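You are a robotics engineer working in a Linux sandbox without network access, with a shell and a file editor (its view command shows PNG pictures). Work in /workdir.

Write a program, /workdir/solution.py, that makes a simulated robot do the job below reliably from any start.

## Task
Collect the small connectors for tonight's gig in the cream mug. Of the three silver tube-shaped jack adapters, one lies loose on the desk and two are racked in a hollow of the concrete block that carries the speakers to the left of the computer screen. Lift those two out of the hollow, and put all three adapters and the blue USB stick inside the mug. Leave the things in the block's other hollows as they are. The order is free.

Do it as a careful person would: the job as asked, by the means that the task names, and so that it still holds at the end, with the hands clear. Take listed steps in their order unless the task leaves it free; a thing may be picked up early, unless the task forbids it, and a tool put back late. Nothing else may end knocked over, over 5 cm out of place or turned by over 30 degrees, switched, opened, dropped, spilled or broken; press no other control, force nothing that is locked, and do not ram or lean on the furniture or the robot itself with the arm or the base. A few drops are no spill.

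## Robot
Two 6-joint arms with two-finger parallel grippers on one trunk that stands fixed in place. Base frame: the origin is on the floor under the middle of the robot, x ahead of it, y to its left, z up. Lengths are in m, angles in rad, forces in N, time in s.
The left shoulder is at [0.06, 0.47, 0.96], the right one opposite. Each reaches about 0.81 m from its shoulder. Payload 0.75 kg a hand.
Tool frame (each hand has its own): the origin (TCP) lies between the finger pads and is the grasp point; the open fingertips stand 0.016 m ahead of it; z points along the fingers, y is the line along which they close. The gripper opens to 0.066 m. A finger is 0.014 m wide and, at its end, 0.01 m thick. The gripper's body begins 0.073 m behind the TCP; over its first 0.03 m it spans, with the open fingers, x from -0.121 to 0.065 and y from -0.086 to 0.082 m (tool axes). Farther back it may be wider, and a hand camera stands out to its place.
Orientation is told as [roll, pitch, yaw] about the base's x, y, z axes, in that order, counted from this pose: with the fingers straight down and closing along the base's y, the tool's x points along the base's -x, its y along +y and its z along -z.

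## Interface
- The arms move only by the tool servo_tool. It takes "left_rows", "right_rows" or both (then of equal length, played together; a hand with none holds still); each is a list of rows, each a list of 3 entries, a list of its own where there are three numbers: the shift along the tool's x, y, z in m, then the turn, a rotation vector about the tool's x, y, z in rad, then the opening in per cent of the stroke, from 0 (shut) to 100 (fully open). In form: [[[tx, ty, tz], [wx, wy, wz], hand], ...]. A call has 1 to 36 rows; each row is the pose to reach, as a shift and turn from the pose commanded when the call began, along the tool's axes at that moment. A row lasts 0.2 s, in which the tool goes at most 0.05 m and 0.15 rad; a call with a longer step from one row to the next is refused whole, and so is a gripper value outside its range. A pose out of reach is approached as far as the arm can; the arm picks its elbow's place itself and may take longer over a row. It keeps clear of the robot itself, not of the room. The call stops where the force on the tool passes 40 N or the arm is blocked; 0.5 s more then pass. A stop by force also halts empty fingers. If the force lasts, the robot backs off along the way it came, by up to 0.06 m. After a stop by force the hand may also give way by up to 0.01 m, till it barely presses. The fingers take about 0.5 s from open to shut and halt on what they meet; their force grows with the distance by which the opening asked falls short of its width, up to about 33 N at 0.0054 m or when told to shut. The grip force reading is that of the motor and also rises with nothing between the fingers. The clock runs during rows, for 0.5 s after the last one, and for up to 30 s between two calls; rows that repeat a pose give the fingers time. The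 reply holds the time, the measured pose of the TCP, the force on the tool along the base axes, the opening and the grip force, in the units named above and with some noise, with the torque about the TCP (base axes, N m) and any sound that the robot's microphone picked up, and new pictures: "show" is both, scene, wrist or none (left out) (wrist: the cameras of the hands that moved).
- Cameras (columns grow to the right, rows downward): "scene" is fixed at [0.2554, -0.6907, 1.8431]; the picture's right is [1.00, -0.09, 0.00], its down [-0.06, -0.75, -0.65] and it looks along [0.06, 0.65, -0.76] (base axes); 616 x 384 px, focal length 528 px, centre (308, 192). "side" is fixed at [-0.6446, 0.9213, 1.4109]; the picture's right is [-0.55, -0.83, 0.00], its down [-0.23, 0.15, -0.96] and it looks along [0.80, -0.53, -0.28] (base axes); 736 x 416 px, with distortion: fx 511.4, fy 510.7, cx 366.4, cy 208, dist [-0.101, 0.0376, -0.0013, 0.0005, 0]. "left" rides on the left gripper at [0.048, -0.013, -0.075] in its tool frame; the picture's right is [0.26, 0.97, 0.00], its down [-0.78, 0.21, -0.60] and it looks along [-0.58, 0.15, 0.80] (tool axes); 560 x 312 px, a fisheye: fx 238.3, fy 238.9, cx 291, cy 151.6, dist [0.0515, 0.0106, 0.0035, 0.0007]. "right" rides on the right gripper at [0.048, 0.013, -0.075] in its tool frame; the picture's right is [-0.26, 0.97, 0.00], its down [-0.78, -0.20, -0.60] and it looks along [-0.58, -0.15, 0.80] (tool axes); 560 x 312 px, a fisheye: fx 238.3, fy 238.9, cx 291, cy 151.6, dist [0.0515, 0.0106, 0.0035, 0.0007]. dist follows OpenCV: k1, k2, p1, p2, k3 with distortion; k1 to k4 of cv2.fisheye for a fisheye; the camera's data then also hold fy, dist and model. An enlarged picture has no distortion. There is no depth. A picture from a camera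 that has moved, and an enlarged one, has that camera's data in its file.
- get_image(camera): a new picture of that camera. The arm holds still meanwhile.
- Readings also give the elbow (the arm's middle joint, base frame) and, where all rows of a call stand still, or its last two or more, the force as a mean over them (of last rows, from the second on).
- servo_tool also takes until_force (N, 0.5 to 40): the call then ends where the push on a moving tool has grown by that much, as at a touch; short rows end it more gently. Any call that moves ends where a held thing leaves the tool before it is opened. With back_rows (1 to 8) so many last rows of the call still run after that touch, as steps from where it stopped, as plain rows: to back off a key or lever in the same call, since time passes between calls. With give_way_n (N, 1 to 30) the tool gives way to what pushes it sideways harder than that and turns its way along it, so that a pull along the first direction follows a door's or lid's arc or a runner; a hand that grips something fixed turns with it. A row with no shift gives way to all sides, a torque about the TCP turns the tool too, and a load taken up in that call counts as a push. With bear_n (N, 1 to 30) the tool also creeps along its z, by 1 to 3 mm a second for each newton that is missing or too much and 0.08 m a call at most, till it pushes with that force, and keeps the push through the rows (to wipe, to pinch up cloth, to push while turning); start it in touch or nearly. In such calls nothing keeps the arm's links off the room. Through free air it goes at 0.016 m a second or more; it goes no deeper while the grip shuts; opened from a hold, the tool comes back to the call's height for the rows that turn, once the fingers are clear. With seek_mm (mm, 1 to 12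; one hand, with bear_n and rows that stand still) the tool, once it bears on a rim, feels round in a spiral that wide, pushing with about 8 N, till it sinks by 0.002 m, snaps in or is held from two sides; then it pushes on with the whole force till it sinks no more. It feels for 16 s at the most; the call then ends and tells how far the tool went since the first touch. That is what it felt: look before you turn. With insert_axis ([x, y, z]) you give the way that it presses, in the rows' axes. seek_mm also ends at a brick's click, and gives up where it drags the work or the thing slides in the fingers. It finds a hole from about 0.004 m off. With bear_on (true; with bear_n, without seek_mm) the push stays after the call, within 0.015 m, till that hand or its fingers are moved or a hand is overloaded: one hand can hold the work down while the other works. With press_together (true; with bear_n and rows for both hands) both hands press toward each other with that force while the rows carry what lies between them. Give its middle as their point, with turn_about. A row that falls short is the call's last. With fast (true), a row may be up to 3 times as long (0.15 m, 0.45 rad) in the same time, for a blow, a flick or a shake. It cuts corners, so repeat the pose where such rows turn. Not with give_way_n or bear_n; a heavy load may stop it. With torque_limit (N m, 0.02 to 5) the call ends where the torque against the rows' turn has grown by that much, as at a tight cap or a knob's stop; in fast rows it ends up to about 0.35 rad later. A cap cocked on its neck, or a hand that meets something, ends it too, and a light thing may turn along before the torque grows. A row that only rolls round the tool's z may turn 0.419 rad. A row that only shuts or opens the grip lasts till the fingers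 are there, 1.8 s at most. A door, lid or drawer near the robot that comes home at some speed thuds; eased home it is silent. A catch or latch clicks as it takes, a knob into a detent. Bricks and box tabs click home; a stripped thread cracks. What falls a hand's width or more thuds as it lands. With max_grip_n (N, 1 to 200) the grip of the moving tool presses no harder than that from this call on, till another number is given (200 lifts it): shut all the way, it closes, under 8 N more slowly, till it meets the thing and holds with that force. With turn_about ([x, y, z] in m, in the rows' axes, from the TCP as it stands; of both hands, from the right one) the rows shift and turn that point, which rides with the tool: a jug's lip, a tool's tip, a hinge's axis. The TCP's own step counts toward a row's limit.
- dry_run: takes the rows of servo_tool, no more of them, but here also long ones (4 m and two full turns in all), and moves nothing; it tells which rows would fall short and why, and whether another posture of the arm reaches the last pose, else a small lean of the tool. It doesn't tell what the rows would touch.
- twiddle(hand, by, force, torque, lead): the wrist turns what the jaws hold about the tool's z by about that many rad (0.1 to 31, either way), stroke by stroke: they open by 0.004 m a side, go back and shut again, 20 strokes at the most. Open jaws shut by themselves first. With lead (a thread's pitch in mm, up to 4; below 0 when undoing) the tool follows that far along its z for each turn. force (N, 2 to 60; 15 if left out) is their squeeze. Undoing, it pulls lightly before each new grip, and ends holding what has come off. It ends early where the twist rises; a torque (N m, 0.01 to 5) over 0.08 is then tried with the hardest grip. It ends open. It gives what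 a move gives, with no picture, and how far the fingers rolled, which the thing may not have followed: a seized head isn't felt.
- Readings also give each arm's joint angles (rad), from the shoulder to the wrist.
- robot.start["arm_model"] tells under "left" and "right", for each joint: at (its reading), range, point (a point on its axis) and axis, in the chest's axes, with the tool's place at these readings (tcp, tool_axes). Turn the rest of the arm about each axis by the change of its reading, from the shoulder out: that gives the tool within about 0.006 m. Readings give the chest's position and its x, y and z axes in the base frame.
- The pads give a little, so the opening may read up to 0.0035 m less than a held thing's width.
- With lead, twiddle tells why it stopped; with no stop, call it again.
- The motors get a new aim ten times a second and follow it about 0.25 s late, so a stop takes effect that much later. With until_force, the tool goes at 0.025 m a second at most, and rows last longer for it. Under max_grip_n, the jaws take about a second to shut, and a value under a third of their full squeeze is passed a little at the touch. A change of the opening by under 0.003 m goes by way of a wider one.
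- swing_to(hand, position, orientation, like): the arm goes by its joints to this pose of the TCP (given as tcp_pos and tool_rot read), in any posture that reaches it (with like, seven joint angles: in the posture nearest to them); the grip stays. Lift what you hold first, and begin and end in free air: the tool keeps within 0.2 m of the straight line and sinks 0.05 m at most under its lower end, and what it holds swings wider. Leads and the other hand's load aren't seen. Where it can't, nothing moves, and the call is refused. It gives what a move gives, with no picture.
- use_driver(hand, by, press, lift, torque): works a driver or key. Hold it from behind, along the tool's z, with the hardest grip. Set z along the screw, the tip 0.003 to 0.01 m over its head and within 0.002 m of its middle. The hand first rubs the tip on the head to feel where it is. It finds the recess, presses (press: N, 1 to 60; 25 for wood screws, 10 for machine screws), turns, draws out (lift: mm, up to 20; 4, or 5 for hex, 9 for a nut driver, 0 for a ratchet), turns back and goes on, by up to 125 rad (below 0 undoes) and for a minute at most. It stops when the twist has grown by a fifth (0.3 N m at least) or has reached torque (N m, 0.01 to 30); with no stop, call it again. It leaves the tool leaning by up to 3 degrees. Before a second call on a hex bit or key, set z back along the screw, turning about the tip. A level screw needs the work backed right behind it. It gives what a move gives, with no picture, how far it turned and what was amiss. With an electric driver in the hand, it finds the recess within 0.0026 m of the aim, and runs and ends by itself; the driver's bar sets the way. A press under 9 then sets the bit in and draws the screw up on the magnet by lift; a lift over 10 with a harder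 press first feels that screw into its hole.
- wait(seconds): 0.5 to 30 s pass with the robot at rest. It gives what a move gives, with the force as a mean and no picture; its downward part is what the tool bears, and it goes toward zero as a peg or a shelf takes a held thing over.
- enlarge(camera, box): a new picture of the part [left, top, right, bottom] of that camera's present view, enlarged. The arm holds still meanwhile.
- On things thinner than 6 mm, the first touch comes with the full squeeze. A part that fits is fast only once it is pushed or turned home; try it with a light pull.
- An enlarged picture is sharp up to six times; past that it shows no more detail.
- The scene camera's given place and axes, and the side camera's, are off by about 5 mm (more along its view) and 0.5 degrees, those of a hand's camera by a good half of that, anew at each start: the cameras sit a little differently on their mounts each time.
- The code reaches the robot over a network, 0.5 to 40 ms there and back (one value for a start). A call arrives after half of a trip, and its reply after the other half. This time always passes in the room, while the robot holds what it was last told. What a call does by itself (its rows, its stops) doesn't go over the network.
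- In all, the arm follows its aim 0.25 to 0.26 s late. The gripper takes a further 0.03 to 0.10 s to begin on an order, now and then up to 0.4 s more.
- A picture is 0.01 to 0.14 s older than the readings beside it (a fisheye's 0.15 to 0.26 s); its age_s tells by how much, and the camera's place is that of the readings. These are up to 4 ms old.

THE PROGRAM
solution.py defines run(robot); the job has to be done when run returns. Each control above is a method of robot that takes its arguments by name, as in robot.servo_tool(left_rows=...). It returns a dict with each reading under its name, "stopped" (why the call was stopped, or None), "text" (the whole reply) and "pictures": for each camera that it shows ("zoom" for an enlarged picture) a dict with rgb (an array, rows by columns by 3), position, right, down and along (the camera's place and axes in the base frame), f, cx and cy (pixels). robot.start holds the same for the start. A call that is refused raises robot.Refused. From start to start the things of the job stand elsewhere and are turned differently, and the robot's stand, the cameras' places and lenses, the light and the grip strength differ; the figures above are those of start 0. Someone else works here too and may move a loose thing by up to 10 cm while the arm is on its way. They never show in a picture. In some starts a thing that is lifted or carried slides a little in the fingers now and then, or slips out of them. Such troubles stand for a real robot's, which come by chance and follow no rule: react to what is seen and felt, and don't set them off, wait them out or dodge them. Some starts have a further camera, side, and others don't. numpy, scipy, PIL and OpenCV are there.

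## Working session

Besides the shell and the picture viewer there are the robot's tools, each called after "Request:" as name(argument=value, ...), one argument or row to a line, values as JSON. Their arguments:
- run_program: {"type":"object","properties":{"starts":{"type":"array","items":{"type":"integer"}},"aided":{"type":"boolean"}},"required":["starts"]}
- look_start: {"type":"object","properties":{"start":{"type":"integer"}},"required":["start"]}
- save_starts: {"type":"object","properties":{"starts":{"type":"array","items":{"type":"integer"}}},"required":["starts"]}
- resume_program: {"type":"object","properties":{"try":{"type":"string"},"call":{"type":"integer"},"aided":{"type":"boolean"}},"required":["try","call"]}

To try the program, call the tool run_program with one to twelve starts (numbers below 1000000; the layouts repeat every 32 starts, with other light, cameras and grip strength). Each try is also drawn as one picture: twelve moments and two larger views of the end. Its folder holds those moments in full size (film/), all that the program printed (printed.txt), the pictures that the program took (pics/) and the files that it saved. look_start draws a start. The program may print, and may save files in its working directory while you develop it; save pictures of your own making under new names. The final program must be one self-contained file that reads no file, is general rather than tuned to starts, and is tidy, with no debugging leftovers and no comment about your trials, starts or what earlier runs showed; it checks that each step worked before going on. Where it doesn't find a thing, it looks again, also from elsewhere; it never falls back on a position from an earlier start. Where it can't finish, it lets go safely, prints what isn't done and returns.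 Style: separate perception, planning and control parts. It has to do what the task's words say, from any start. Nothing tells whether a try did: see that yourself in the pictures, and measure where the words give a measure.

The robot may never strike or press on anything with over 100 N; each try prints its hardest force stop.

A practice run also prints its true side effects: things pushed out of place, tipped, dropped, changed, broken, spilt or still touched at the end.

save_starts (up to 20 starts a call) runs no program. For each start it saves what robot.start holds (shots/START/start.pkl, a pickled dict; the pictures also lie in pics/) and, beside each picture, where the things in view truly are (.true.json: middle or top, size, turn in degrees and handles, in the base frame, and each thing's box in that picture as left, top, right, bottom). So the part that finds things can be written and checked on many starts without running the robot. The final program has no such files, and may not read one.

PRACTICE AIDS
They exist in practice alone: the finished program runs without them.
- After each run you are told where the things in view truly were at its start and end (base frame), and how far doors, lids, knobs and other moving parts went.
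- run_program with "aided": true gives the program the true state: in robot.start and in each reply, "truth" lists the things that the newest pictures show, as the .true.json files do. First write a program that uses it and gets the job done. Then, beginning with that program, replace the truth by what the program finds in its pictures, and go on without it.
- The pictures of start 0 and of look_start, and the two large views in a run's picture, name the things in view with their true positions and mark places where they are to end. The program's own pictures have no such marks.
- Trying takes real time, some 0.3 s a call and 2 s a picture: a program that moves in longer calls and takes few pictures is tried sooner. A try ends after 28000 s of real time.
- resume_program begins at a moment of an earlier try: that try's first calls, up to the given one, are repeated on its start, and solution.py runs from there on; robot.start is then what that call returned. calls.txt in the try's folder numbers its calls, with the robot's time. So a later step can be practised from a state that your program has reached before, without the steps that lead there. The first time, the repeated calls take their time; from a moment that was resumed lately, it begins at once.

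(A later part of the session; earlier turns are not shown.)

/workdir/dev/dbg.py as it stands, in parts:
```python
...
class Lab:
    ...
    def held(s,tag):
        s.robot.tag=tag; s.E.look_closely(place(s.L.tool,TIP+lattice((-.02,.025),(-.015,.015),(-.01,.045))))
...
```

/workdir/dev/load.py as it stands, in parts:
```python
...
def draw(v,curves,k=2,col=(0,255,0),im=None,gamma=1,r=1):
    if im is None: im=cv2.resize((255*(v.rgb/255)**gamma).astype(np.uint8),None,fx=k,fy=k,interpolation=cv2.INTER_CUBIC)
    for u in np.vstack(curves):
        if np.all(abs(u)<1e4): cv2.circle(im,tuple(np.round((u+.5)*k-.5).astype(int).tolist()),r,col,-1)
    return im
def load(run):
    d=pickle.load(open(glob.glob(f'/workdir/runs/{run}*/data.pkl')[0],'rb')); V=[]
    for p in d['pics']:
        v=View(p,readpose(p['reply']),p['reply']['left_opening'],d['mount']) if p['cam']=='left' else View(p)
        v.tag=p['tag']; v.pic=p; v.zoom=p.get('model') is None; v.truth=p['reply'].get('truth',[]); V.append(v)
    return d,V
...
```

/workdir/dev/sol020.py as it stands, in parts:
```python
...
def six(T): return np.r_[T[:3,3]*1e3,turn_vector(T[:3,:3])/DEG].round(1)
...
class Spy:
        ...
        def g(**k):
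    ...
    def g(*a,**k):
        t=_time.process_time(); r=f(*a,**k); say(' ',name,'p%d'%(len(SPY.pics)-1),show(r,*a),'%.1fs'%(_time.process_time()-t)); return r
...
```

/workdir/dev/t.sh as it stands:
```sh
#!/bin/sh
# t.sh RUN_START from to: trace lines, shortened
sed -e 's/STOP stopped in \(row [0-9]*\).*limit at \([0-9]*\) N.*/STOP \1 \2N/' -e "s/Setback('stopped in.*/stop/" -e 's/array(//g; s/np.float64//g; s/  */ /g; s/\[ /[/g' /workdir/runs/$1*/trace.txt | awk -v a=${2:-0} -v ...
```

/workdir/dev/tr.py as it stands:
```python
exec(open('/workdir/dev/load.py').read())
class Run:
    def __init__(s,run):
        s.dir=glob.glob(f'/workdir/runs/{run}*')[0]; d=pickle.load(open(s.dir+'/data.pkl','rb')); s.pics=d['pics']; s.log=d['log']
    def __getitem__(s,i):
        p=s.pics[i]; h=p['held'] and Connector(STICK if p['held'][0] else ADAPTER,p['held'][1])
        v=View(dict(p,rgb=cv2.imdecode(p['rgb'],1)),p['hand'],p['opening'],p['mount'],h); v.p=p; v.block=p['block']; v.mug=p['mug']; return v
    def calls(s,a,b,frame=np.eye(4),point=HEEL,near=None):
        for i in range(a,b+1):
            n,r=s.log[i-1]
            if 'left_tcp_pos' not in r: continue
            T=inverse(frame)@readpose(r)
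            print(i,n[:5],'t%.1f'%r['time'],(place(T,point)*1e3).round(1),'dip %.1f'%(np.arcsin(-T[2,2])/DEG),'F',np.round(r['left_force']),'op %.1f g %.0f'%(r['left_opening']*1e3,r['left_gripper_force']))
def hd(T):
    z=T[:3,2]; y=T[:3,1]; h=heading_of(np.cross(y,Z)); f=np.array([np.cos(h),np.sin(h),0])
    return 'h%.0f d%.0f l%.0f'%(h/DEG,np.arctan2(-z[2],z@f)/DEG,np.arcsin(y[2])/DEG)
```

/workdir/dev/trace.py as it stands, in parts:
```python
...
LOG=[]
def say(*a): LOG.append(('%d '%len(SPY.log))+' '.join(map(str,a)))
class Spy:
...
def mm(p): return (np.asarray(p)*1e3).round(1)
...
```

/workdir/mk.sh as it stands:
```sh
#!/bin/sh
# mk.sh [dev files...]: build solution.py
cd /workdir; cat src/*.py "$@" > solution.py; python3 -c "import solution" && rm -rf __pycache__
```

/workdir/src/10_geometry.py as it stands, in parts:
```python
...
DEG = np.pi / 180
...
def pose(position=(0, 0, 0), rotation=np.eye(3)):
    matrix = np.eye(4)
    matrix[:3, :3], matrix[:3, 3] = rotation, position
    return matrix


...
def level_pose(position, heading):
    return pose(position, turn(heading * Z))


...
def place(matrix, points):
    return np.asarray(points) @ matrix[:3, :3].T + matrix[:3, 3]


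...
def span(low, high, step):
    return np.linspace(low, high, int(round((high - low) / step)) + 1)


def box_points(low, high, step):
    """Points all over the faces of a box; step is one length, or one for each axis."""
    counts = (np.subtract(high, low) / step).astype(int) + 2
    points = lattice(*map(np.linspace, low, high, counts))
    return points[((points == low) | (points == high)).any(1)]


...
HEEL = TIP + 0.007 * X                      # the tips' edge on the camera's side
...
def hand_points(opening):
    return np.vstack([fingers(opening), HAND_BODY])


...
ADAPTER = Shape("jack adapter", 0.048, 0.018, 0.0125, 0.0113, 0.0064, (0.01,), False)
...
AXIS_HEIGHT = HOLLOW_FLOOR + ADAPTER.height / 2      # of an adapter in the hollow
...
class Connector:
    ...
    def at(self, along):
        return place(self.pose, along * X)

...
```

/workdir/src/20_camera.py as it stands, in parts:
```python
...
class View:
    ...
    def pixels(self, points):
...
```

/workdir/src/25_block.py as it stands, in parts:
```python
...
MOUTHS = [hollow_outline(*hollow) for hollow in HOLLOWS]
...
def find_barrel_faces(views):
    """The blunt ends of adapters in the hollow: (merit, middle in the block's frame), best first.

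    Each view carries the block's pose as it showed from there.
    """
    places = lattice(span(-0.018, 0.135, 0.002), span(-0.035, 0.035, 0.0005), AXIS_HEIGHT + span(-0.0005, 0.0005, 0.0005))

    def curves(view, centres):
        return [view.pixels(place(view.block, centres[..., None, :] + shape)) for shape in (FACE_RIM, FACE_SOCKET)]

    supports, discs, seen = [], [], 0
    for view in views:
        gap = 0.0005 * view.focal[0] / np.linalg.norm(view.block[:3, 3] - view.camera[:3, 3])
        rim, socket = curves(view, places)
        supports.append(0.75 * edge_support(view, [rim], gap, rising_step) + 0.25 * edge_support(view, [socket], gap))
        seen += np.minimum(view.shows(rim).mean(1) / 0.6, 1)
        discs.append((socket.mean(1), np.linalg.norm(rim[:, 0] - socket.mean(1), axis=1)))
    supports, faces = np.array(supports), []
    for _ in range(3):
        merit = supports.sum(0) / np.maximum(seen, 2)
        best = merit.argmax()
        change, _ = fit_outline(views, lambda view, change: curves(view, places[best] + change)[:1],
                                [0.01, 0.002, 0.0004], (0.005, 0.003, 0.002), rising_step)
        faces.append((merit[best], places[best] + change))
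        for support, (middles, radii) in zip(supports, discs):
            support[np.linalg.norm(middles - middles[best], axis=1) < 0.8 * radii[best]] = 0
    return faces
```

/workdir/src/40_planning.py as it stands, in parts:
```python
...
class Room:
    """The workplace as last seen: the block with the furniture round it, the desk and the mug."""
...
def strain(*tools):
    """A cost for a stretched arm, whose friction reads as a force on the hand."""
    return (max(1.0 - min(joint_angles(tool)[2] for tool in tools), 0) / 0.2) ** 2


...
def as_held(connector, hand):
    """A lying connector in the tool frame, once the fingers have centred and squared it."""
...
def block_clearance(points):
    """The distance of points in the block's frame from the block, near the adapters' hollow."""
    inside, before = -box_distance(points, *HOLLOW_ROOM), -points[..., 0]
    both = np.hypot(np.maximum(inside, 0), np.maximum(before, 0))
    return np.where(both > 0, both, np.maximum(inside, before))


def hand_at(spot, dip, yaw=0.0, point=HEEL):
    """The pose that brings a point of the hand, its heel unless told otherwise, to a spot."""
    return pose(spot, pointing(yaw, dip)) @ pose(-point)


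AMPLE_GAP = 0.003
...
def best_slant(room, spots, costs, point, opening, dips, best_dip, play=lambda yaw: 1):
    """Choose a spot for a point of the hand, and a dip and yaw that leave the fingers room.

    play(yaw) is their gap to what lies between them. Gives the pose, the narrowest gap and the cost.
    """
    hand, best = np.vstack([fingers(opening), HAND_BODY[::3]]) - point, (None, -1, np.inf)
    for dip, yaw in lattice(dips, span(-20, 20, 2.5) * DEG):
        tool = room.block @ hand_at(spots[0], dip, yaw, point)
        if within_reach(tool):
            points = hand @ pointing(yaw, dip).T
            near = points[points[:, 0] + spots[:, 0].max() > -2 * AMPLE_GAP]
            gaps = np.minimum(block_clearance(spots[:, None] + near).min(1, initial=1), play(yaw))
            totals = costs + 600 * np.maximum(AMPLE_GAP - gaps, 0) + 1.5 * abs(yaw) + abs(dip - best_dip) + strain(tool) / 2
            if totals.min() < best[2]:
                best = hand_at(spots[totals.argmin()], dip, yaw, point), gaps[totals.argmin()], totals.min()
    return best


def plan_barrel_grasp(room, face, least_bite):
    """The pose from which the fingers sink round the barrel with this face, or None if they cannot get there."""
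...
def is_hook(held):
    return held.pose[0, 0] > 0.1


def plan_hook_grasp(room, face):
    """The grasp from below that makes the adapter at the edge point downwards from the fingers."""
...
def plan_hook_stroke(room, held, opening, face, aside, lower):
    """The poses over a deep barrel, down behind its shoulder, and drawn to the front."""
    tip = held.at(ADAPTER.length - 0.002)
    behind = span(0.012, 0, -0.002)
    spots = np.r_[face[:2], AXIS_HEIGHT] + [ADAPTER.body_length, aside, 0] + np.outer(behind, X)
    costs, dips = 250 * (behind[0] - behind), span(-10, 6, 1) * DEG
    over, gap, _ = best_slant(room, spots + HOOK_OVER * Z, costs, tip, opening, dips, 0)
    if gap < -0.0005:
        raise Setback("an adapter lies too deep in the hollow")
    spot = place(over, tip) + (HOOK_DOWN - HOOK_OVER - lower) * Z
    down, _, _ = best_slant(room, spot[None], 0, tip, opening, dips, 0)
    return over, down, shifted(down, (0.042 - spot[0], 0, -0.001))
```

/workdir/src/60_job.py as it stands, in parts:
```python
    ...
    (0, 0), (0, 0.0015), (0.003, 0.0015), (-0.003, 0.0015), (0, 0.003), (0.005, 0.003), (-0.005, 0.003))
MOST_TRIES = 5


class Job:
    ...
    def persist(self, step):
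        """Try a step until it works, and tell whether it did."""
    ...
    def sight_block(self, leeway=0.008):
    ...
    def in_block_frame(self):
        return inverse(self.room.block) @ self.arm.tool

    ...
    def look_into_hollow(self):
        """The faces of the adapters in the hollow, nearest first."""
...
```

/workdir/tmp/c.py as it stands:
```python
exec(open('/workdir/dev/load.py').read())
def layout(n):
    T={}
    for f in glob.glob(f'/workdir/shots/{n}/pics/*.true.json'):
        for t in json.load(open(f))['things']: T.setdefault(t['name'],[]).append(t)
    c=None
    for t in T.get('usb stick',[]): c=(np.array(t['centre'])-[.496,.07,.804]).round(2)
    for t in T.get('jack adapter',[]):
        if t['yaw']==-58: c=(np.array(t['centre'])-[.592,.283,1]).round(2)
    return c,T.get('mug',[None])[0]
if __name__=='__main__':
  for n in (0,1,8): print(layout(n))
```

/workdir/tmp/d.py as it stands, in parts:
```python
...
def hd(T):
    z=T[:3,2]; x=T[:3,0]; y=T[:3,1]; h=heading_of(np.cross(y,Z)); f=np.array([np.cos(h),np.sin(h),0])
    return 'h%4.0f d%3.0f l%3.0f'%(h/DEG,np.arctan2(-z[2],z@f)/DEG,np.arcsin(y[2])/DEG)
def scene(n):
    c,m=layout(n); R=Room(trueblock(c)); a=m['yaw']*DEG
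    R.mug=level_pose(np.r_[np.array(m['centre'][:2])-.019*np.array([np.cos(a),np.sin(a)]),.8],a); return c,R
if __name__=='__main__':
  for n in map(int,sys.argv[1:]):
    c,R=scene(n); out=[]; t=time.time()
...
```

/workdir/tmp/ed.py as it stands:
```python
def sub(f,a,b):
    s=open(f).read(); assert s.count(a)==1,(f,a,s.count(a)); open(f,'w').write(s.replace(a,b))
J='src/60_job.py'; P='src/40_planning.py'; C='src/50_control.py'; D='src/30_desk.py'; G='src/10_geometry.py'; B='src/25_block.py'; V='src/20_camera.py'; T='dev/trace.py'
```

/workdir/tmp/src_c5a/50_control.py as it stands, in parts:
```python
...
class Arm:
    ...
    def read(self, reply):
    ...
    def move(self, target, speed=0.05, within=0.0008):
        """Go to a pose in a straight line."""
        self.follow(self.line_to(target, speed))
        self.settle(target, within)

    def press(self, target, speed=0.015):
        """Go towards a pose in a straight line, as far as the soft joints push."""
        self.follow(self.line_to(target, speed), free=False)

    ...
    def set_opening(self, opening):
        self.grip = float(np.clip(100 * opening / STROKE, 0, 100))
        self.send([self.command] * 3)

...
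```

```bash
cd /workdir && cat > tmp/e.py <<'E'
exec(open('/workdir/tmp/d.py').read().split("if __name__=='__main__':\n  for n in map")[0])
for n in (0,25,20,16):
    c,R=scene(n); print('layout',n)
    for y in (0.0196,-0.0196,0,0.026,0.03):
        out=[]
        for x in (.003,.02,.03,.04,.045,.05,.055):
            t=time.time(); g=plan_barrel_grasp(R,np.array([x,y,.006]),.003)
            out.append('-' if g is None else '%s b%.0f a%.0f o%.0f g%.1f'%(hd(g.tool).replace(' ','').replace('l0','').replace('l-0',''),(place(g.tool,HEEL)[0]-x)*1e3,(place(g.tool,HEEL)[1]-y)*1e3,g.opening*1e3,g.gap*1e3))
        print(y,' | '.join(out),'%.1fs'%(time.time()-t))
    f=np.array([-.006,0,.006]); g=plan_hook_grasp(R,f); held=as_held(Connector(ADAPTER,pose(np.r_[f[:2],AXIS_HEIGHT])),g.tool); print(six(held.pose),is_hook(held))
    for y in (.0196,):
      for x in (.05,.06,.07,.075,.08,.085,.09):
        try:
            r=plan_hook_stroke(R,held,.011,np.array([x,y,.006]),0,0); print(x,[(hd(T),(place(T,held.at(.046))*1e3).round(1), round(block_clearance(place(T,hand_points(.011))).min()*1e3,1)) for T in r[:2]])
        except Setback as s: print(x,s)
E
time python3 tmp/e.py
```

```text
layout 0
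0.0196 h0d18 b12 a-1 o20 g2.8 | h0d-0 b9 a-1 o20 g2.8 | h15d12 b6 a0 o20 g1.8 | h18d9 b6 a0 o17 g0.3 | - | - | - 0.9s
-0.0196 h0d18 b12 a1 o20 g2.8 | h0d-0 b9 a1 o20 g2.8 | h-15d12 b6 a0 o20 g1.8 | h-18d9 b6 a0 o17 g0.3 | - | - | - 0.9s
0 h0d18 b12 a0 o24 g3.0 | h0d18 b12 a0 o24 g3.0 | h0d15 b12 a0 o24 g3.0 | h0d15 b3 a0 o24 g3.0 | h0d12 b3 a0 o24 g1.5 | h0d9 b9 a0 o24 g0.3 | h0d9 b3 a0 o24 g0.3 1.1s
0.026 h20d-0 b3 a0 o24 g1.5 | - | - | - | - | - | - 0.9s
0.03 h20d-0 b3 a-2 o24 g1.5 | - | - | - | - | - | - 1.1s
[  2.7   0.    8.5   0.  -71.    0. ] True
0.05 [('h  10 d -7 l  0', array([80. , 19.6, 18. ]), np.float64(3.9)), ('h  10 d -2 l  0', array([80. , 19.6, 11.5]), np.float64(3.8))]
0.06 [('h   7 d -4 l  0', array([90. , 19.6, 18. ]), np.float64(-0.1)), ('h   7 d -1 l  0', array([90. , 19.6, 11.5]), np.float64(-0.4))]
0.07 an adapter lies too deep in the hollow
0.075 an adapter lies too deep in the hollow
0.08 an adapter lies too deep in the hollow
0.085 an adapter lies too deep in the hollow
0.09 an adapter lies too deep in the hollow
layout 25
0.0196 h0d18 b12 a-1 o20 g2.8 | h0d-0 b9 a-1 o20 g2.8 | h5d-0 b3 a0 o17 g1.0 | - | - | - | - 0.6s
-0.0196 h0d9 b12 a1 o20 g2.8 | h0d-0 b9 a1 o20 g2.8 | h-15d12 b6 a0 o20 g1.8 | h-18d9 b6 a0 o17 g0.3 | - | - | - 0.4s
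0 h0d18 b12 a0 o24 g3.0 | h-2d18 b12 a0 o24 g3.0 | h-2d15 b12 a0 o24 g3.0 | h0d15 b3 a0 o24 g3.0 | h0d12 b3 a0 o24 g1.5 | h0d9 b9 a0 o24 g0.3 | h-2d9 b3 a0 o20 g0.3 0.5s
0.026 - | - | - | - | - | - | - 0.8s
0.03 h18d-0 b3 a-1 o24 g0.6 | - | - | - | - | - | - 0.9s
[  2.7   0.    8.5   0.  -71.    0. ] True
0.05 [('h  10 d -7 l  0', array([80. , 19.6, 18. ]), np.float64(3.9)), ('h  10 d -4 l  0', array([80. , 19.6, 11.5]), np.float64(5.3))]
0.06 [('h   7 d -4 l  0', array([90. , 19.6, 18. ]), np.float64(-0.1)), ('h   7 d -1 l  0', array([90. , 19.6, 11.5]), np.float64(-0.4))]
0.07 an adapter lies too deep in the hollow
0.075 an adapter lies too deep in the hollow
0.08 an adapter lies too deep in the hollow
0.085 an adapter lies too deep in the hollow
0.09 an adapter lies too deep in the hollow
layout 20
0.0196 h0d18 b12 a-1 o20 g2.8 | h0d-0 b9 a-1 o20 g2.8 | h7d12 b3 a-2 o20 g1.4 | - | - | - | - 0.7s
-0.0196 h0d12 b12 a1 o20 g2.8 | h0d-0 b9 a1 o20 g2.8 | h-15d12 b6 a0 o20 g1.8 | h-18d9 b6 a0 o17 g0.3 | - | - | - 0.3s
0 h0d18 b12 a0 o24 g3.0 | h-2d18 b12 a0 o24 g3.0 | h-2d15 b12 a0 o24 g3.0 | h0d15 b3 a0 o24 g3.0 | h0d12 b3 a0 o24 g1.5 | h-5d9 b6 a-1 o17 g0.3 | h-2d9 b3 a0 o20 g0.3 0.5s
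0.026 h18d-0 b3 a0 o24 g0.6 | - | - | - | - | - | - 0.6s
0.03 h18d-0 b3 a-1 o24 g0.6 | - | - | - | - | - | - 0.6s
[  2.7   0.    8.5   0.  -71.    0. ] True
0.05 [('h  10 d -7 l  0', array([80. , 19.6, 18. ]), np.float64(3.9)), ('h  10 d -3 l  0', array([80. , 19.6, 11.4]), np.float64(5.1))]
0.06 [('h   7 d -4 l  0', array([90. , 19.6, 18. ]), np.float64(-0.1)), ('h   7 d -1 l  0', array([90. , 19.6, 11.5]), np.float64(-0.4))]
0.07 an adapter lies too deep in the hollow
0.075 an adapter lies too deep in the hollow
0.08 an adapter lies too deep in the hollow
0.085 an adapter lies too deep in the hollow
0.09 an adapter lies too deep in the hollow
layout 16
0.0196 h0d18 b12 a-1 o20 g2.8 | h0d-0 b9 a-1 o20 g2.8 | h15d12 b6 a0 o20 g1.8 | h18d9 b6 a0 o17 g0.3 | - | - | - 0.7s
-0.0196 h0d18 b12 a1 o20 g2.8 | h0d-0 b9 a1 o20 g2.8 | h-12d12 b6 a2 o24 g1.8 | - | - | - | - 0.9s
0 h0d18 b12 a0 o24 g3.0 | h0d18 b12 a0 o24 g3.0 | h0d15 b12 a0 o24 g3.0 | h0d15 b3 a0 o24 g3.0 | h0d12 b3 a0 o24 g1.5 | h0d9 b9 a0 o24 g0.3 | h0d9 b3 a0 o24 g0.3 0.8s
0.026 h20d-0 b3 a0 o24 g1.5 | - | - | - | - | - | - 0.9s
0.03 h20d-0 b3 a-2 o24 g1.5 | - | - | - | - | - | - 1.0s
[  2.7   0.    8.5   0.  -71.    0. ] True
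0.05 [('h  10 d -7 l  0', array([80. , 19.6, 18. ]), np.float64(3.9)), ('h  10 d -2 l  0', array([80. , 19.6, 11.5]), np.float64(3.8))]
0.06 [('h   7 d -4 l  0', array([90. , 19.6, 18. ]), np.float64(-0.1)), ('h   7 d -1 l  0', array([90. , 19.6, 11.5]), np.float64(-0.4))]
0.07 an adapter lies too deep in the hollow
0.075 an adapter lies too deep in the hollow
0.08 an adapter lies too deep in the hollow
0.085 an adapter lies too deep in the hollow
0.09 an adapter lies too deep in the hollow
real	1m38.251s
user	1m27.371s
sys	0m10.952s
```

```bash
cd /workdir && cat tmp/lab.py; ls runs; python3 - <<'E'
import json,glob
T={}
for n in range(32):
  for f in glob.glob(f'/workdir/shots/{n}/pics/*.true.json'):
    for t in json.load(open(f))['things']: T.setdefault(t['name'],t)
for k,t in T.items(): print(k,t['centre'],t.get('size'))
E
```

```text
def run(robot):
    global SPY,JOB
    SPY=Spy(robot); JOB=job=Job(SPY)
    try:
        for s in (job.park_other_arm,job.calibrate,job.locate_block,job.locate_mug): job.persist(s)
        while job.wanted[ADAPTER]>1:
            job.persist(job.fetch_racked)
            if not job.arm.held: break
            job.persist(job.deliver)
        job.look_into_hollow(); lab(job)
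    finally:
        open('trace.txt','w').write('\n'.join(LOG)+'\n'); pickle.dump(dict(pics=SPY.pics,log=SPY.log),open('data.pkl','wb'))
def lab(job):
    a=job.arm
    def rep(tag):
        T=job.in_block_frame(); say('PR',tag,'tcp',mm(T[:3,3]),hd(T),'F',np.round(SPY.rd['left_force']))
    def probe(p,d,dip=0,yaw=0,n=14):
        p=np.array(p)/1e3; d=np.array(d,float); H=lambda q:job.room.block@hand_at(q,dip*DEG,yaw*DEG,.016*Z)
        try:
            a.move(H(p),within=.002); job.sight_block(); a.move(H(p),within=.002); got=[]
            for k in range(1,n+1):
                a.press(H(p+d*.002*k)); s=(place(job.in_block_frame(),.016*Z)-p)@d; got.append(float(round(s*1e3,1)))
                if .002*k-s>.0045: break
            job.sight_block(); T=job.in_block_frame(); say('PR',mm(p),d,got[-3:],'tip',mm(place(T,.016*Z)),hd(T),'F',np.round(SPY.rd['left_force']))
        except Setback as e: rep('stop '+str(e)[:20])
        with contextlib.suppress(Setback): a.move(H(p),within=.004)
    a.set_opening(0)
    a.move(job.room.block@hand_at((-.02,0,.015),0*DEG),within=.002); job.sight_block()
    for y in (0,22,28): probe((10,y,16),(0,0,-1))
    probe((10,22,9),(0,1,0))
    probe((10,0,36),(0,0,1))
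    for x in (10,24,30,36,44): probe((x,20 if x<25 else 10,22),(0,1,0))
    for x in (26,36,44,52): probe((x,0,25),(0,0,1)); probe((x,0,22),(0,0,-1))
    probe((50,0,22),(1,0,0),n=20)
    a.move(job.room.block@hand_at((-.02,0,.015),0*DEG),within=.002)
003_start6
004_start6
005_start19
006_start32
006_start48
006_start6
007_start10
007_start14
007_start3
008_start33
009_start33
010_start33
011_start33
011_start36
011_start40
011_start52
012_start40
013_start33
014_start33
015_start33
016_start33
017_start33
018_start33
019_start32
020_start64
021_start65
021_start66
021_start68
022_start65
023_start65
024_start68
jack adapter [0.592, 0.283, 1.0] [0.013, 0.011, 0.048]
mug [0.379, -0.068, 0.847] [0.116, 0.078, 0.095]
usb stick [0.496, 0.07, 0.804] [0.018, 0.009, 0.052]
floor lamp switch [0.535, 0.93, 0.991] None
ctrl key [0.39, -0.289, 0.807] None
shift key [0.408, -0.299, 0.809] None
caps key [0.426, -0.295, 0.81] None
interface link button [0.525, -0.129, 0.836] None
interface mute button [0.525, -0.164, 0.836] None
tab key [0.444, -0.293, 0.812] None
piano g 2 key [0.342, -0.142, 0.73] None
piano f 2 key [0.341, -0.119, 0.73] None
piano a 2 key [0.342, -0.167, 0.73] None
piano e 2 key [0.342, -0.096, 0.73] None
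piano c 2 key [0.442, -0.048, 0.73] None
piano d 2 key [0.443, -0.072, 0.731] None
piano b 2 key [0.441, -0.19, 0.73] None
piano c 3 key [0.442, -0.213, 0.73] None
piano d 3 key [0.443, -0.237, 0.731] None
fn key [0.439, -0.313, 0.807] None
alt key [0.439, -0.336, 0.807] None
z key [0.457, -0.329, 0.809] None
a key [0.475, -0.321, 0.81] None
x key [0.456, -0.348, 0.809] None
s key [0.475, -0.339, 0.81] None
q key [0.493, -0.316, 0.812] None
tick key [0.462, -0.239, 0.814] None
c key [0.456, -0.367, 0.809] None
space bar [0.387, -0.456, 0.807] None
n key [0.404, -0.472, 0.809] None
b key [0.405, -0.454, 0.809] None
m key [0.404, -0.491, 0.809] None
v key [0.405, -0.435, 0.809] None
comma key [0.404, -0.51, 0.809] None
h key [0.423, -0.464, 0.81] None
j key [0.422, -0.482, 0.81] None
dot key [0.403, -0.528, 0.809] None
synth c 3 key [0.454, -0.523, 0.834] None
synth d 3 key [0.455, -0.546, 0.834] None
synth e 3 key [0.454, -0.569, 0.834] None
synth c sharp 3 key [0.492, -0.533, 0.841] None
synth f 3 key [0.453, -0.588, 0.834] None
synth d sharp 3 key [0.492, -0.559, 0.841] None
synth g 3 key [0.454, -0.611, 0.834] None
synth f sharp 3 key [0.492, -0.597, 0.841] None
synth a 3 key [0.454, -0.633, 0.834] None
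wrist rest [0.496, -0.433, 0.812] [0.114, 0.112, 0.025]
synth g sharp 3 key [0.492, -0.622, 0.841] None
down key [0.532, -0.48, 0.807] None
left key [0.533, -0.461, 0.807] None
right key [0.532, -0.499, 0.807] None
pad 0 key [0.531, -0.531, 0.807] None
menu key [0.534, -0.399, 0.807] None
pad dot key [0.53, -0.559, 0.807] None
up key [0.55, -0.48, 0.809] None
pad 1 key [0.549, -0.522, 0.809] None
interface level dial [0.538, -0.231, 0.846] None
```

```bash
cd /workdir && python3 - <<'E'
exec(open('tmp/ed.py').read())
sub(P,"""            totals = costs + 600 * np.maximum(AMPLE_GAP - gaps, 0) + 1.5 * abs(yaw) + abs(dip - best_dip) + strain(tool) / 2
""","""            totals = (costs + 600 * np.maximum(AMPLE_GAP - gaps, 0) + 100 * (gaps < 0)
                      + 1.5 * abs(yaw) + abs(dip - best_dip) + strain(tool) / 2)
""")
sub(P,"""    behind = span(0.012, 0, -0.002)
""","""    behind = span(0.012, -0.001, -0.001)
""")
sub(P,"costs, dips = 250 * (behind[0] - behind), span(-10, 6, 1) * DEG","costs, dips = 3 * ((behind[0] - behind) / 0.008) ** 2, span(-10, 6, 1) * DEG")
sub(P,"    if gap < -0.0005:\n","    if gap < 0:\n")
sub(J,"""        for _ in range(3):
            self.arm.move(self.room.block @ target)
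            self.sight_block()
""","""        for _ in range(3):
            self.arm.move(self.room.block @ target)
            if place(target, HEEL)[0] > SIGHT_DEPTH:
                return
            self.sight_block()
""")
sub(J,"MOST_TRIES = 5\n","SIGHT_DEPTH = 0.038     # with the fingers deeper in, the camera is too close to the block\nMOST_TRIES = 5\n")
E
cat > tmp/lab.py <<'E'
def run(robot):
    global SPY,JOB
    SPY=Spy(robot); JOB=job=Job(SPY)
    try:
        for s in (job.park_other_arm,job.calibrate,job.locate_block,job.locate_mug): job.persist(s)
        for _ in range(2):
            job.persist(job.fetch_racked)
            if not job.arm.held: break
            job.persist(job.deliver)
        job.look_into_hollow(); lab(job)
    finally:
        open('trace.txt','w').write('\n'.join(LOG)+'\n'); pickle.dump(dict(pics=SPY.pics,log=SPY.log),open('data.pkl','wb'))
def lab(job):
    a=job.arm
    def rep(tag):
        T=job.in_block_frame(); say('PR',tag,'tcp',mm(T[:3,3]),hd(T),'F',np.round(SPY.rd['left_force']))
    def probe(p,d,dip=0,yaw=0,n=14):
        p=np.array(p)/1e3; d=np.array(d,float); H=lambda q:job.room.block@hand_at(q,dip*DEG,yaw*DEG,.016*Z)
        try:
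            p0=np.r_[.03,p[1],p[2]+(p[0]-.03)*np.tan(dip*DEG)]
            a.move(H(p0),within=.002); job.sight_block(); a.move(H(p0),within=.001); job.sight_block(); a.move(H(p),within=.001); got=[]
            for k in range(1,n+1):
                a.press(H(p+d*.002*k)); s=(place(job.in_block_frame(),.016*Z)-p)@d; got.append(float(round(s*1e3,1)))
                if .002*k-s>.005: break
            T=job.in_block_frame(); say('PR',mm(p),d,got[-4:],'tip',mm(place(T,.016*Z)),hd(T),'F',np.round(SPY.rd['left_force']))
        except Setback as e: rep('stop '+str(e)[:20])
        with contextlib.suppress(Setback): a.move(H(p),within=.004)
    a.set_opening(0)
    a.move(job.room.block@hand_at((-.02,0,.015),0*DEG),within=.002); job.sight_block()
    probe((52,0,23),(1,0,0),n=20)
    probe((52,0,19),(1,0,0),n=20)
    probe((52,0,27),(1,0,0),n=20)
    probe((50,0,28),(1,0,0),dip=-8,n=20)
    probe((50,0,18),(1,0,0),dip=8,n=20)
    a.move(job.room.block@hand_at((-.02,0,.015),0*DEG),within=.002)
E
./mk.sh dev/trace.py tmp/lab.py
```

```text
(no output)
```

Request:
run_program(
  starts=[33],
  aided=true,
)

```text
start 33: the program ran to its end; ended at 322 s after 209 calls; force stops 0; side effects: none; picture: runs/025_start33/film.png
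truly, at the start (base frame, m): jack adapter middle [0.692, 0.283, 1.0], turned -58.0 degrees; mug middle [0.464, 0.033, 0.847], turned -85.0 degrees; jack adapter middle [0.714, 0.25, 1.0], turned -60.0 degrees; jack adapter middle [0.524, 0.13, 0.806], turned -90.0 degrees; usb stick middle [0.596, 0.07, 0.804], turned -90.0 degrees; piano c 2 key middle [0.442, -0.048, 0.73], turned to -0.0 degrees (shut 0.0, open 3.0); piano d 2 key middle [0.443, -0.072, 0.731], turned to -0.0 degrees (shut 0.0, open 3.0); piano e 2 key middle [0.442, -0.097, 0.73], turned to -0.0 degrees (shut 0.0, open 3.0); piano f 2 key middle [0.441, -0.119, 0.73], turned to -0.0 degrees (shut 0.0, open 3.0); piano g 2 key middle [0.442, -0.143, 0.73], turned to -0.0 degrees (shut 0.0, open 3.0); piano a 2 key middle [0.442, -0.167, 0.73], turned to -0.0 degrees (shut 0.0, open 3.0); piano b 2 key middle [0.441, -0.191, 0.73], turned to -0.0 degrees (shut 0.0, open 3.0); ctrl key middle [0.49, -0.289, 0.807], slid to -0.0 (shut 0.0, open 0.002); piano c 3 key middle [0.442, -0.213, 0.73], turned to -0.0 degrees (shut 0.0, open 3.0); interface link button middle [0.625, -0.129, 0.836], slid to -0.0 (shut 0.0, open 0.002); fn key middle [0.489, -0.313, 0.807], slid to -0.0 (shut 0.0, open 0.002)
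truly, at the end (base frame, m): jack adapter middle [0.463, 0.05, 0.813], turned -116.0 degrees; mug middle [0.464, 0.033, 0.847], turned -85.0 degrees; jack adapter middle [0.454, 0.048, 0.821], turned -50.0 degrees; jack adapter middle [0.524, 0.13, 0.806], turned -90.0 degrees; usb stick middle [0.596, 0.07, 0.804], turned -90.0 degrees; pocket tuner middle [0.761, 0.176, 1.013], turned -59.0 degrees; recorder record button middle [0.622, 0.242, 0.875], slid to -0.0 (shut 0.0, open 0.002); recorder play button middle [0.618, 0.26, 0.875], slid to -0.0 (shut 0.0, open 0.002); recorder check button middle [0.614, 0.278, 0.875], slid to -0.0 (shut 0.0, open 0.002); recorder new button middle [0.61, 0.296, 0.875], slid to -0.0 (shut 0.0, open 0.002); recorder power button middle [0.606, 0.314, 0.875], slid to -0.0 (shut 0.0, open 0.002); portable recorder middle [0.638, 0.283, 0.848], turned -78.0 degrees; concrete block middle [0.843, 0.219, 1.018], turned -62.0 degrees; wooden wedge middle [0.801, 0.069, 1.006], turned -130.0 degrees; active speaker middle [0.888, 0.22, 1.184], turned -68.0 degrees; interface 48v button middle [0.686, -0.13, 0.848], slid to -0.0 (shut 0.0, open 0.002)
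truly, parts that move: piano c 2 key turns from 0 (shut) to 3 (open) degrees: -0 at the start, -0 to -0 on the way, -0 at the end; piano d 2 key turns from 0 (shut) to 3 (open) degrees: -0 at the start, -0 to -0 on the way, -0 at the end; piano e 2 key turns from 0 (shut) to 3 (open) degrees: -0 at the start, -0 to -0 on the way, -0 at the end; piano f 2 key turns from 0 (shut) to 3 (open) degrees: -0 at the start, -0 to -0 on the way, -0 at the end; piano g 2 key turns from 0 (shut) to 3 (open) degrees: -0 at the start, -0 to -0 on the way, -0 at the end; piano a 2 key turns from 0 (shut) to 3 (open) degrees: -0 at the start, -0 to -0 on the way, -0 at the end; piano b 2 key turns from 0 (shut) to 3 (open) degrees: -0 at the start, -0 to -0 on the way, -0 at the end; ctrl key slides from 0 (shut) to 2 (open) mm: -0 at the start, -0 to -0 on the way, -0 at the end
A jack adapter is in the mug.
A jack adapter is in the mug.
```

```bash
cd /workdir; dev/t.sh 025_start33 0 999 210
```

```text
4 calibrate
11 find_mount p2 ([0.3, -2.5, -1.2, 0.2, 0.1, -0. ]), (0.8)) 1.1s
11 locate_block
14 find_block p3 ([693.8, 260. , 1010.2, -3.8, -3.1, 29.5]), (0.91)) 5.1s
14 locate_mug
17 find_mug p4 ([468. , 56.8, 800. ]), 0.68) 0.5s
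19 find_mug p5 ([465.8, 59.8, 800.1]), 0.64) 0.2s
19 with_handle p5 -78 0.0s
19 fetch_racked
19 look_into_hollow
31 find_barrel_faces p12 0.73[0.3 19.7 6.5] 0.70[6. -19.5 6.1] 0.28[135.4 -13. 6.9] j[692 283 1000] y-58 t90 m[464 33 847] y-85 t0 j[714 250 1000] y-60 t90 j[524 130 806] y-90 t90 u[596 70 804] y-90 t90 2.4s
31 plan_barrel_grasp p12 h0 d9 l0 heel [18. -18.5 3.8] op 20 gap 2.8 0.3s
31 plan_barrel_grasp p12 h0 d18 l0 heel [12.3 18.7 3.8] op 20 gap 2.8 0.4s
31 take_barrel
39 steer p14 heel [-12. 18.6 10.4] miss [0. -0.1 0.6] F [-3. 3. -1.]
46 steer p16 heel [12.7 18.5 10.2] miss [0.4 -0.2 0.4] F [3. -2. -1.]
48 grip p16 op 11.8 held [5.5 -0. 2.6 -0.1 -107.8 -0.1] j[695 281 1000] y-63 t90 m[464 33 847] y-85 t0 j[714 250 1000] y-60 t90 j[524 130 806] y-90 t90 u[596 70 804] y-90 t90
48 deliver
51 plan_release p16 h-15 d70 l0 mid [10. -2.8 65.3] 0.7s
53 find_mug p17 ([465.9, 54.9, 800.3]), 0.6) 0.2s
57 find_mug p18 ([464.7, 53.1, 799.6]), 0.49) 0.0s
57 sight_rim p18 mug [464.7 53.1 799.6] held mid [11.6 -0. 128.2] j[476 50 928] y-108 t142 m[464 33 847] y-85 t0 j[714 250 1000] y-60 t90 j[524 130 806] y-90 t90 u[596 70 804] y-90 t90
62 fetch_racked
62 look_into_hollow
74 find_barrel_faces p25 0.65[6.9 -19.5 6.7] 0.26[124.9 -8.5 6.9] 0.26[71. -29.1 6.9] j[465 49 813] y-112 t90 m[464 33 847] y-85 t0 j[714 250 1000] y-60 t90 j[524 130 806] y-90 t90 u[596 70 804] y-90 t90 2.0s
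74 plan_barrel_grasp p25 h0 d9 l0 heel [18.9 -18.5 3.8] op 20 gap 2.8 0.3s
74 take_barrel
82 steer p27 heel [-11.6 -18.6 9.3] miss [0.4 -0.1 -0.5] F [-4. 4. -1.]
92 steer p29 heel [19.1 -18.2 9.3] miss [0.2 0.4 -0.5] F [-8. 5. -3.]
94 grip p29 op 12.1 held [4. 0. 2.3 0. -98.8 0. ] j[465 49 813] y-112 t90 m[464 33 847] y-85 t0 j[714 250 1000] y-62 t91 j[524 130 806] y-90 t90 u[596 70 804] y-90 t90
94 deliver
97 plan_release p29 h-16 d70 l0 mid [8.2 -2.3 64.1] 0.7s
99 find_mug p30 ([462.6, 55.2, 801.5]), 0.62) 0.3s
103 find_mug p31 ([464.5, 53.6, 799.6]), 0.52) 0.1s
103 sight_rim p31 mug [464.5 53.6 799.6] held mid [7.9 -0.5 132.6] j[465 49 813] y-112 t90 m[464 33 847] y-85 t0 j[470 51 935] y-111 t151 j[524 130 806] y-90 t90 u[596 70 804] y-90 t90
113 look_into_hollow
126 find_barrel_faces p38 0.27[118. -17.5 5.9] 0.27[116.9 -1.6 6.5] 0.26[110.8 -9. 6.4] j[463 50 813] y-116 t90 m[464 33 847] y-85 t0 j[454 48 821] y-50 t70 j[524 130 806] y-90 t90 u[596 70 804] y-90 t90 2.4s
145 PR [52. 0. 23.] [1. 0. 0.] [7.3, 8.0, 8.3, 8.5] tip [60.5 -2.7 23.1] h0 d0 l-1 F [-36. 14. 1.]
161 PR [52. 0. 19.] [1. 0. 0.] [6.9, 8.2, 8.5, 8.6] tip [60.6 -2.7 19.1] h0 d0 l1 F [-36. 15. 2.]
175 PR [52. 0. 27.] [1. 0. 0.] [8.1, 8.3, 8.6, 8.4] tip [60.4 -4.2 27.5] h0 d-0 l-1 F [-27. 8. 2.]
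191 PR [50. 0. 28.] [1. 0. 0.] [6.1, 6.3, 6.5, 6.7] tip [56.7 -2.8 27.7] h0 d-8 l1 F [-36. 12. 2.]
206 PR [50. 0. 18.] [1. 0. 0.] [5.4, 5.4, 6.0, 5.9] tip [55.9 -4.2 20.7] h-0 d8 l-1 F [-28. 9. 2.]
```

```bash
cd /workdir; ls dev; for r in 011_start33 011_start52 006_start48 006_start6; do echo $r; wc -l runs/$r/calls.txt; tail -4 runs/$r/calls.txt | cut -c1-150; done; tail -30 runs/018_start33/printed.txt | cut -c1-200
```

```text
dbg.py
e1.py
e10.py
e2.py
e3.py
e4.py
e5.py
e6.py
e7.py
e8.py
e9.py
load.py
mklab.py
mock.py
sheet.py
sol020.py
state.py
state.sh
t.sh
tr.py
trace.py
xlib.py
xvis.py
011_start33
88 runs/011_start33/calls.txt
85 102.4 s enlarge
86 105.0 s servo_tool
87 106.5 s servo_tool
88 106.5 s get_image
011_start52
83 runs/011_start52/calls.txt
80 92.2 s enlarge
81 94.6 s servo_tool
82 96.1 s servo_tool
83 96.1 s get_image
006_start48
41 runs/006_start48/calls.txt
38 40.7 s servo_tool
39 41.9 s servo_tool
40 43.0 s servo_tool
41 44.1 s servo_tool
006_start6
42 runs/006_start6/calls.txt
39 42.9 s servo_tool
40 44.0 s servo_tool
41 45.1 s servo_tool
42 46.2 s servo_tool
22 A over heel [ 6.3 20.2 25.3] dip 0.0 m 0.94 op 12.1 F [-2.  2. -2.] [56 21 6 y0 t90] [25 20 26 y1 t109]
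   tip [47.5 20.2 18. ]
24 pressed heel [ 6.5 20.2 20. ] dip -0.7 m 0.95 op 12.1 F [-6.  5.  4.] [57 22 5 y0 t92] [25 20 21 y1 t106]
   tip [47.8 20.1 13.2]
26 pulled heel [-4.3 20.9 19.1] dip -0.4 m 0.94 op 12.1 F [ 16. -10.  -5.] [56 21 6 y0 t90] [15 21 21 y1 t106]
   tip [36.9 21.  12. ]
30 up heel [-4.1 21.3 25.7] dip 0.3 m 0.92 op 12.1 F [ 5. -3. -2.] [56 21 6 y0 t90] [16 21 27 y1 t106]
   tip [37.1 21.2 18.2]
44 B over heel [ 5.5 24.6 25.7] dip 0.1 m 0.94 op 12.1 F [ 1. -0. -2.] [56 21 6 y0 t90] [24 24 27 y1 t106]
   tip [46.7 24.4 18.3]
46 pressed heel [ 5.9 24.8 18.9] dip -0.6 m 0.93 op 12.1 F [-6.  6.  4.] [56 21 6 y0 t90] [25 25 21 y1 t105]
   tip [47.2 24.9 11.9]
48 pulled heel [-2.9 22.5 20.2] dip -0.3 m 0.96 op 12.1 F [17. -9. -6.] [56 21 6 y0 t90] [16 23 22 y1 t106]
   tip [38.3 22.5 13.2]
54 up heel [-4.1 22.5 26.4] dip 0.0 m 0.96 op 12.1 F [-3.  2. -2.] [56 21 6 y0 t90] [15 22 28 y1 t106]
   tip [37.  22.6 19.1]
56 C over heel [ 4.8  8.2 27.1] dip -0.1 m 0.91 op 12.1 F [-5.  6. -3.] [56 21 6 y0 t90] [24 8 29 y1 t106]
   tip [46.   8.2 19.8]
68 beside heel [ 3.8  8.2 14.1] dip -0.1 m 0.94 op 12.1 F [ 5. -4. -2.] [56 21 6 y0 t90] [22 8 16 y1 t106]
   tip [45.   8.3  6.9]
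70 pushed heel [-0.5 16.9 15.3] dip -0.3 m 0.93 op 12.1 F [ 15. -11.  -6.] [56 23 6 y-4 t90] [19 17 17 y1 t106]
   tip [40.7 16.8  8.2]
77 up heel [-1.2 17.8 27. ] dip -0.0 m 0.91 op 12.1 F [ 3. -3. -2.] [56 23 6 y-4 t90] [18 17 28 y1 t106]
   tip [40.  17.7 19.7]
81 out heel [-29.7  -0.5  25.7] dip 0.1 m 0.91 op 12.1 F [-3.  4. -1.] [56 23 6 y-4 t90] [-10 -0 27 y0 t106]
MARK 82
```

```bash
cd /workdir && cat dev/sheet.py; cat > tmp/a.py <<'E'
exec(open('/workdir/dev/tr.py').read())
R=Run('025_start33')
ims=[]
for i in (3,6):
    v=R[i]; B=R.pics[i+1]['block']; room=Room(B); F=room.frame
    cur=[v.pixels(place(B,m)) for m in MOUTHS]
    for z in (-.022,-.04,-.05): cur.append(v.pixels(place(F,np.linspace([0,-.2,z],[0,.1,z],25))))
    cur.append(v.pixels(place(F@level_pose((0,0,0),12*DEG),box_points((-0.085, -0.013, -0.099), (0.02, 0.09, -0.098),.01))))
    im=draw(v,cur,k=2,gamma=.7); ims.append(im[::-1,::-1])
cv2.imwrite('tmp/z.png',np.vstack(ims)[...,::-1])
E
python3 tmp/a.py
```

```text
import pickle,cv2,numpy as np,sys
def sheet(ims,out='tmp/z.png',cols=3,size=(616,384),gamma=1.0,tags=None):
    o=[]
    for k,i in enumerate(ims):
        s=min(size[0]/i.shape[1],size[1]/i.shape[0]); j=cv2.resize(i,None,fx=s,fy=s,interpolation=cv2.INTER_CUBIC if s>1 else cv2.INTER_AREA)
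        c=np.zeros((size[1],size[0],3),np.uint8); j=j[:size[1],:size[0]]; c[:j.shape[0],:j.shape[1]]=(255*(j/255.)**gamma).astype(np.uint8)
        if tags: cv2.putText(c,str(tags[k]),(3,14),0,.5,(0,255,0),1)
        o.append(c)
    while len(o)%cols: o.append(o[0]*0)
    cv2.imwrite(out,np.vstack([np.hstack(o[i:i+cols]) for i in range(0,len(o),cols)])[:,:,::-1])
if __name__=='__main__':
    d=pickle.load(open(sys.argv[1]+'/data.pkl','rb')); P=d['pics']
    if len(sys.argv)>2: P=[P[i] for i in eval(sys.argv[2])]
    sheet([p['rgb'] for p in P],tags=[p['tag'] for p in P],gamma=.85)
```

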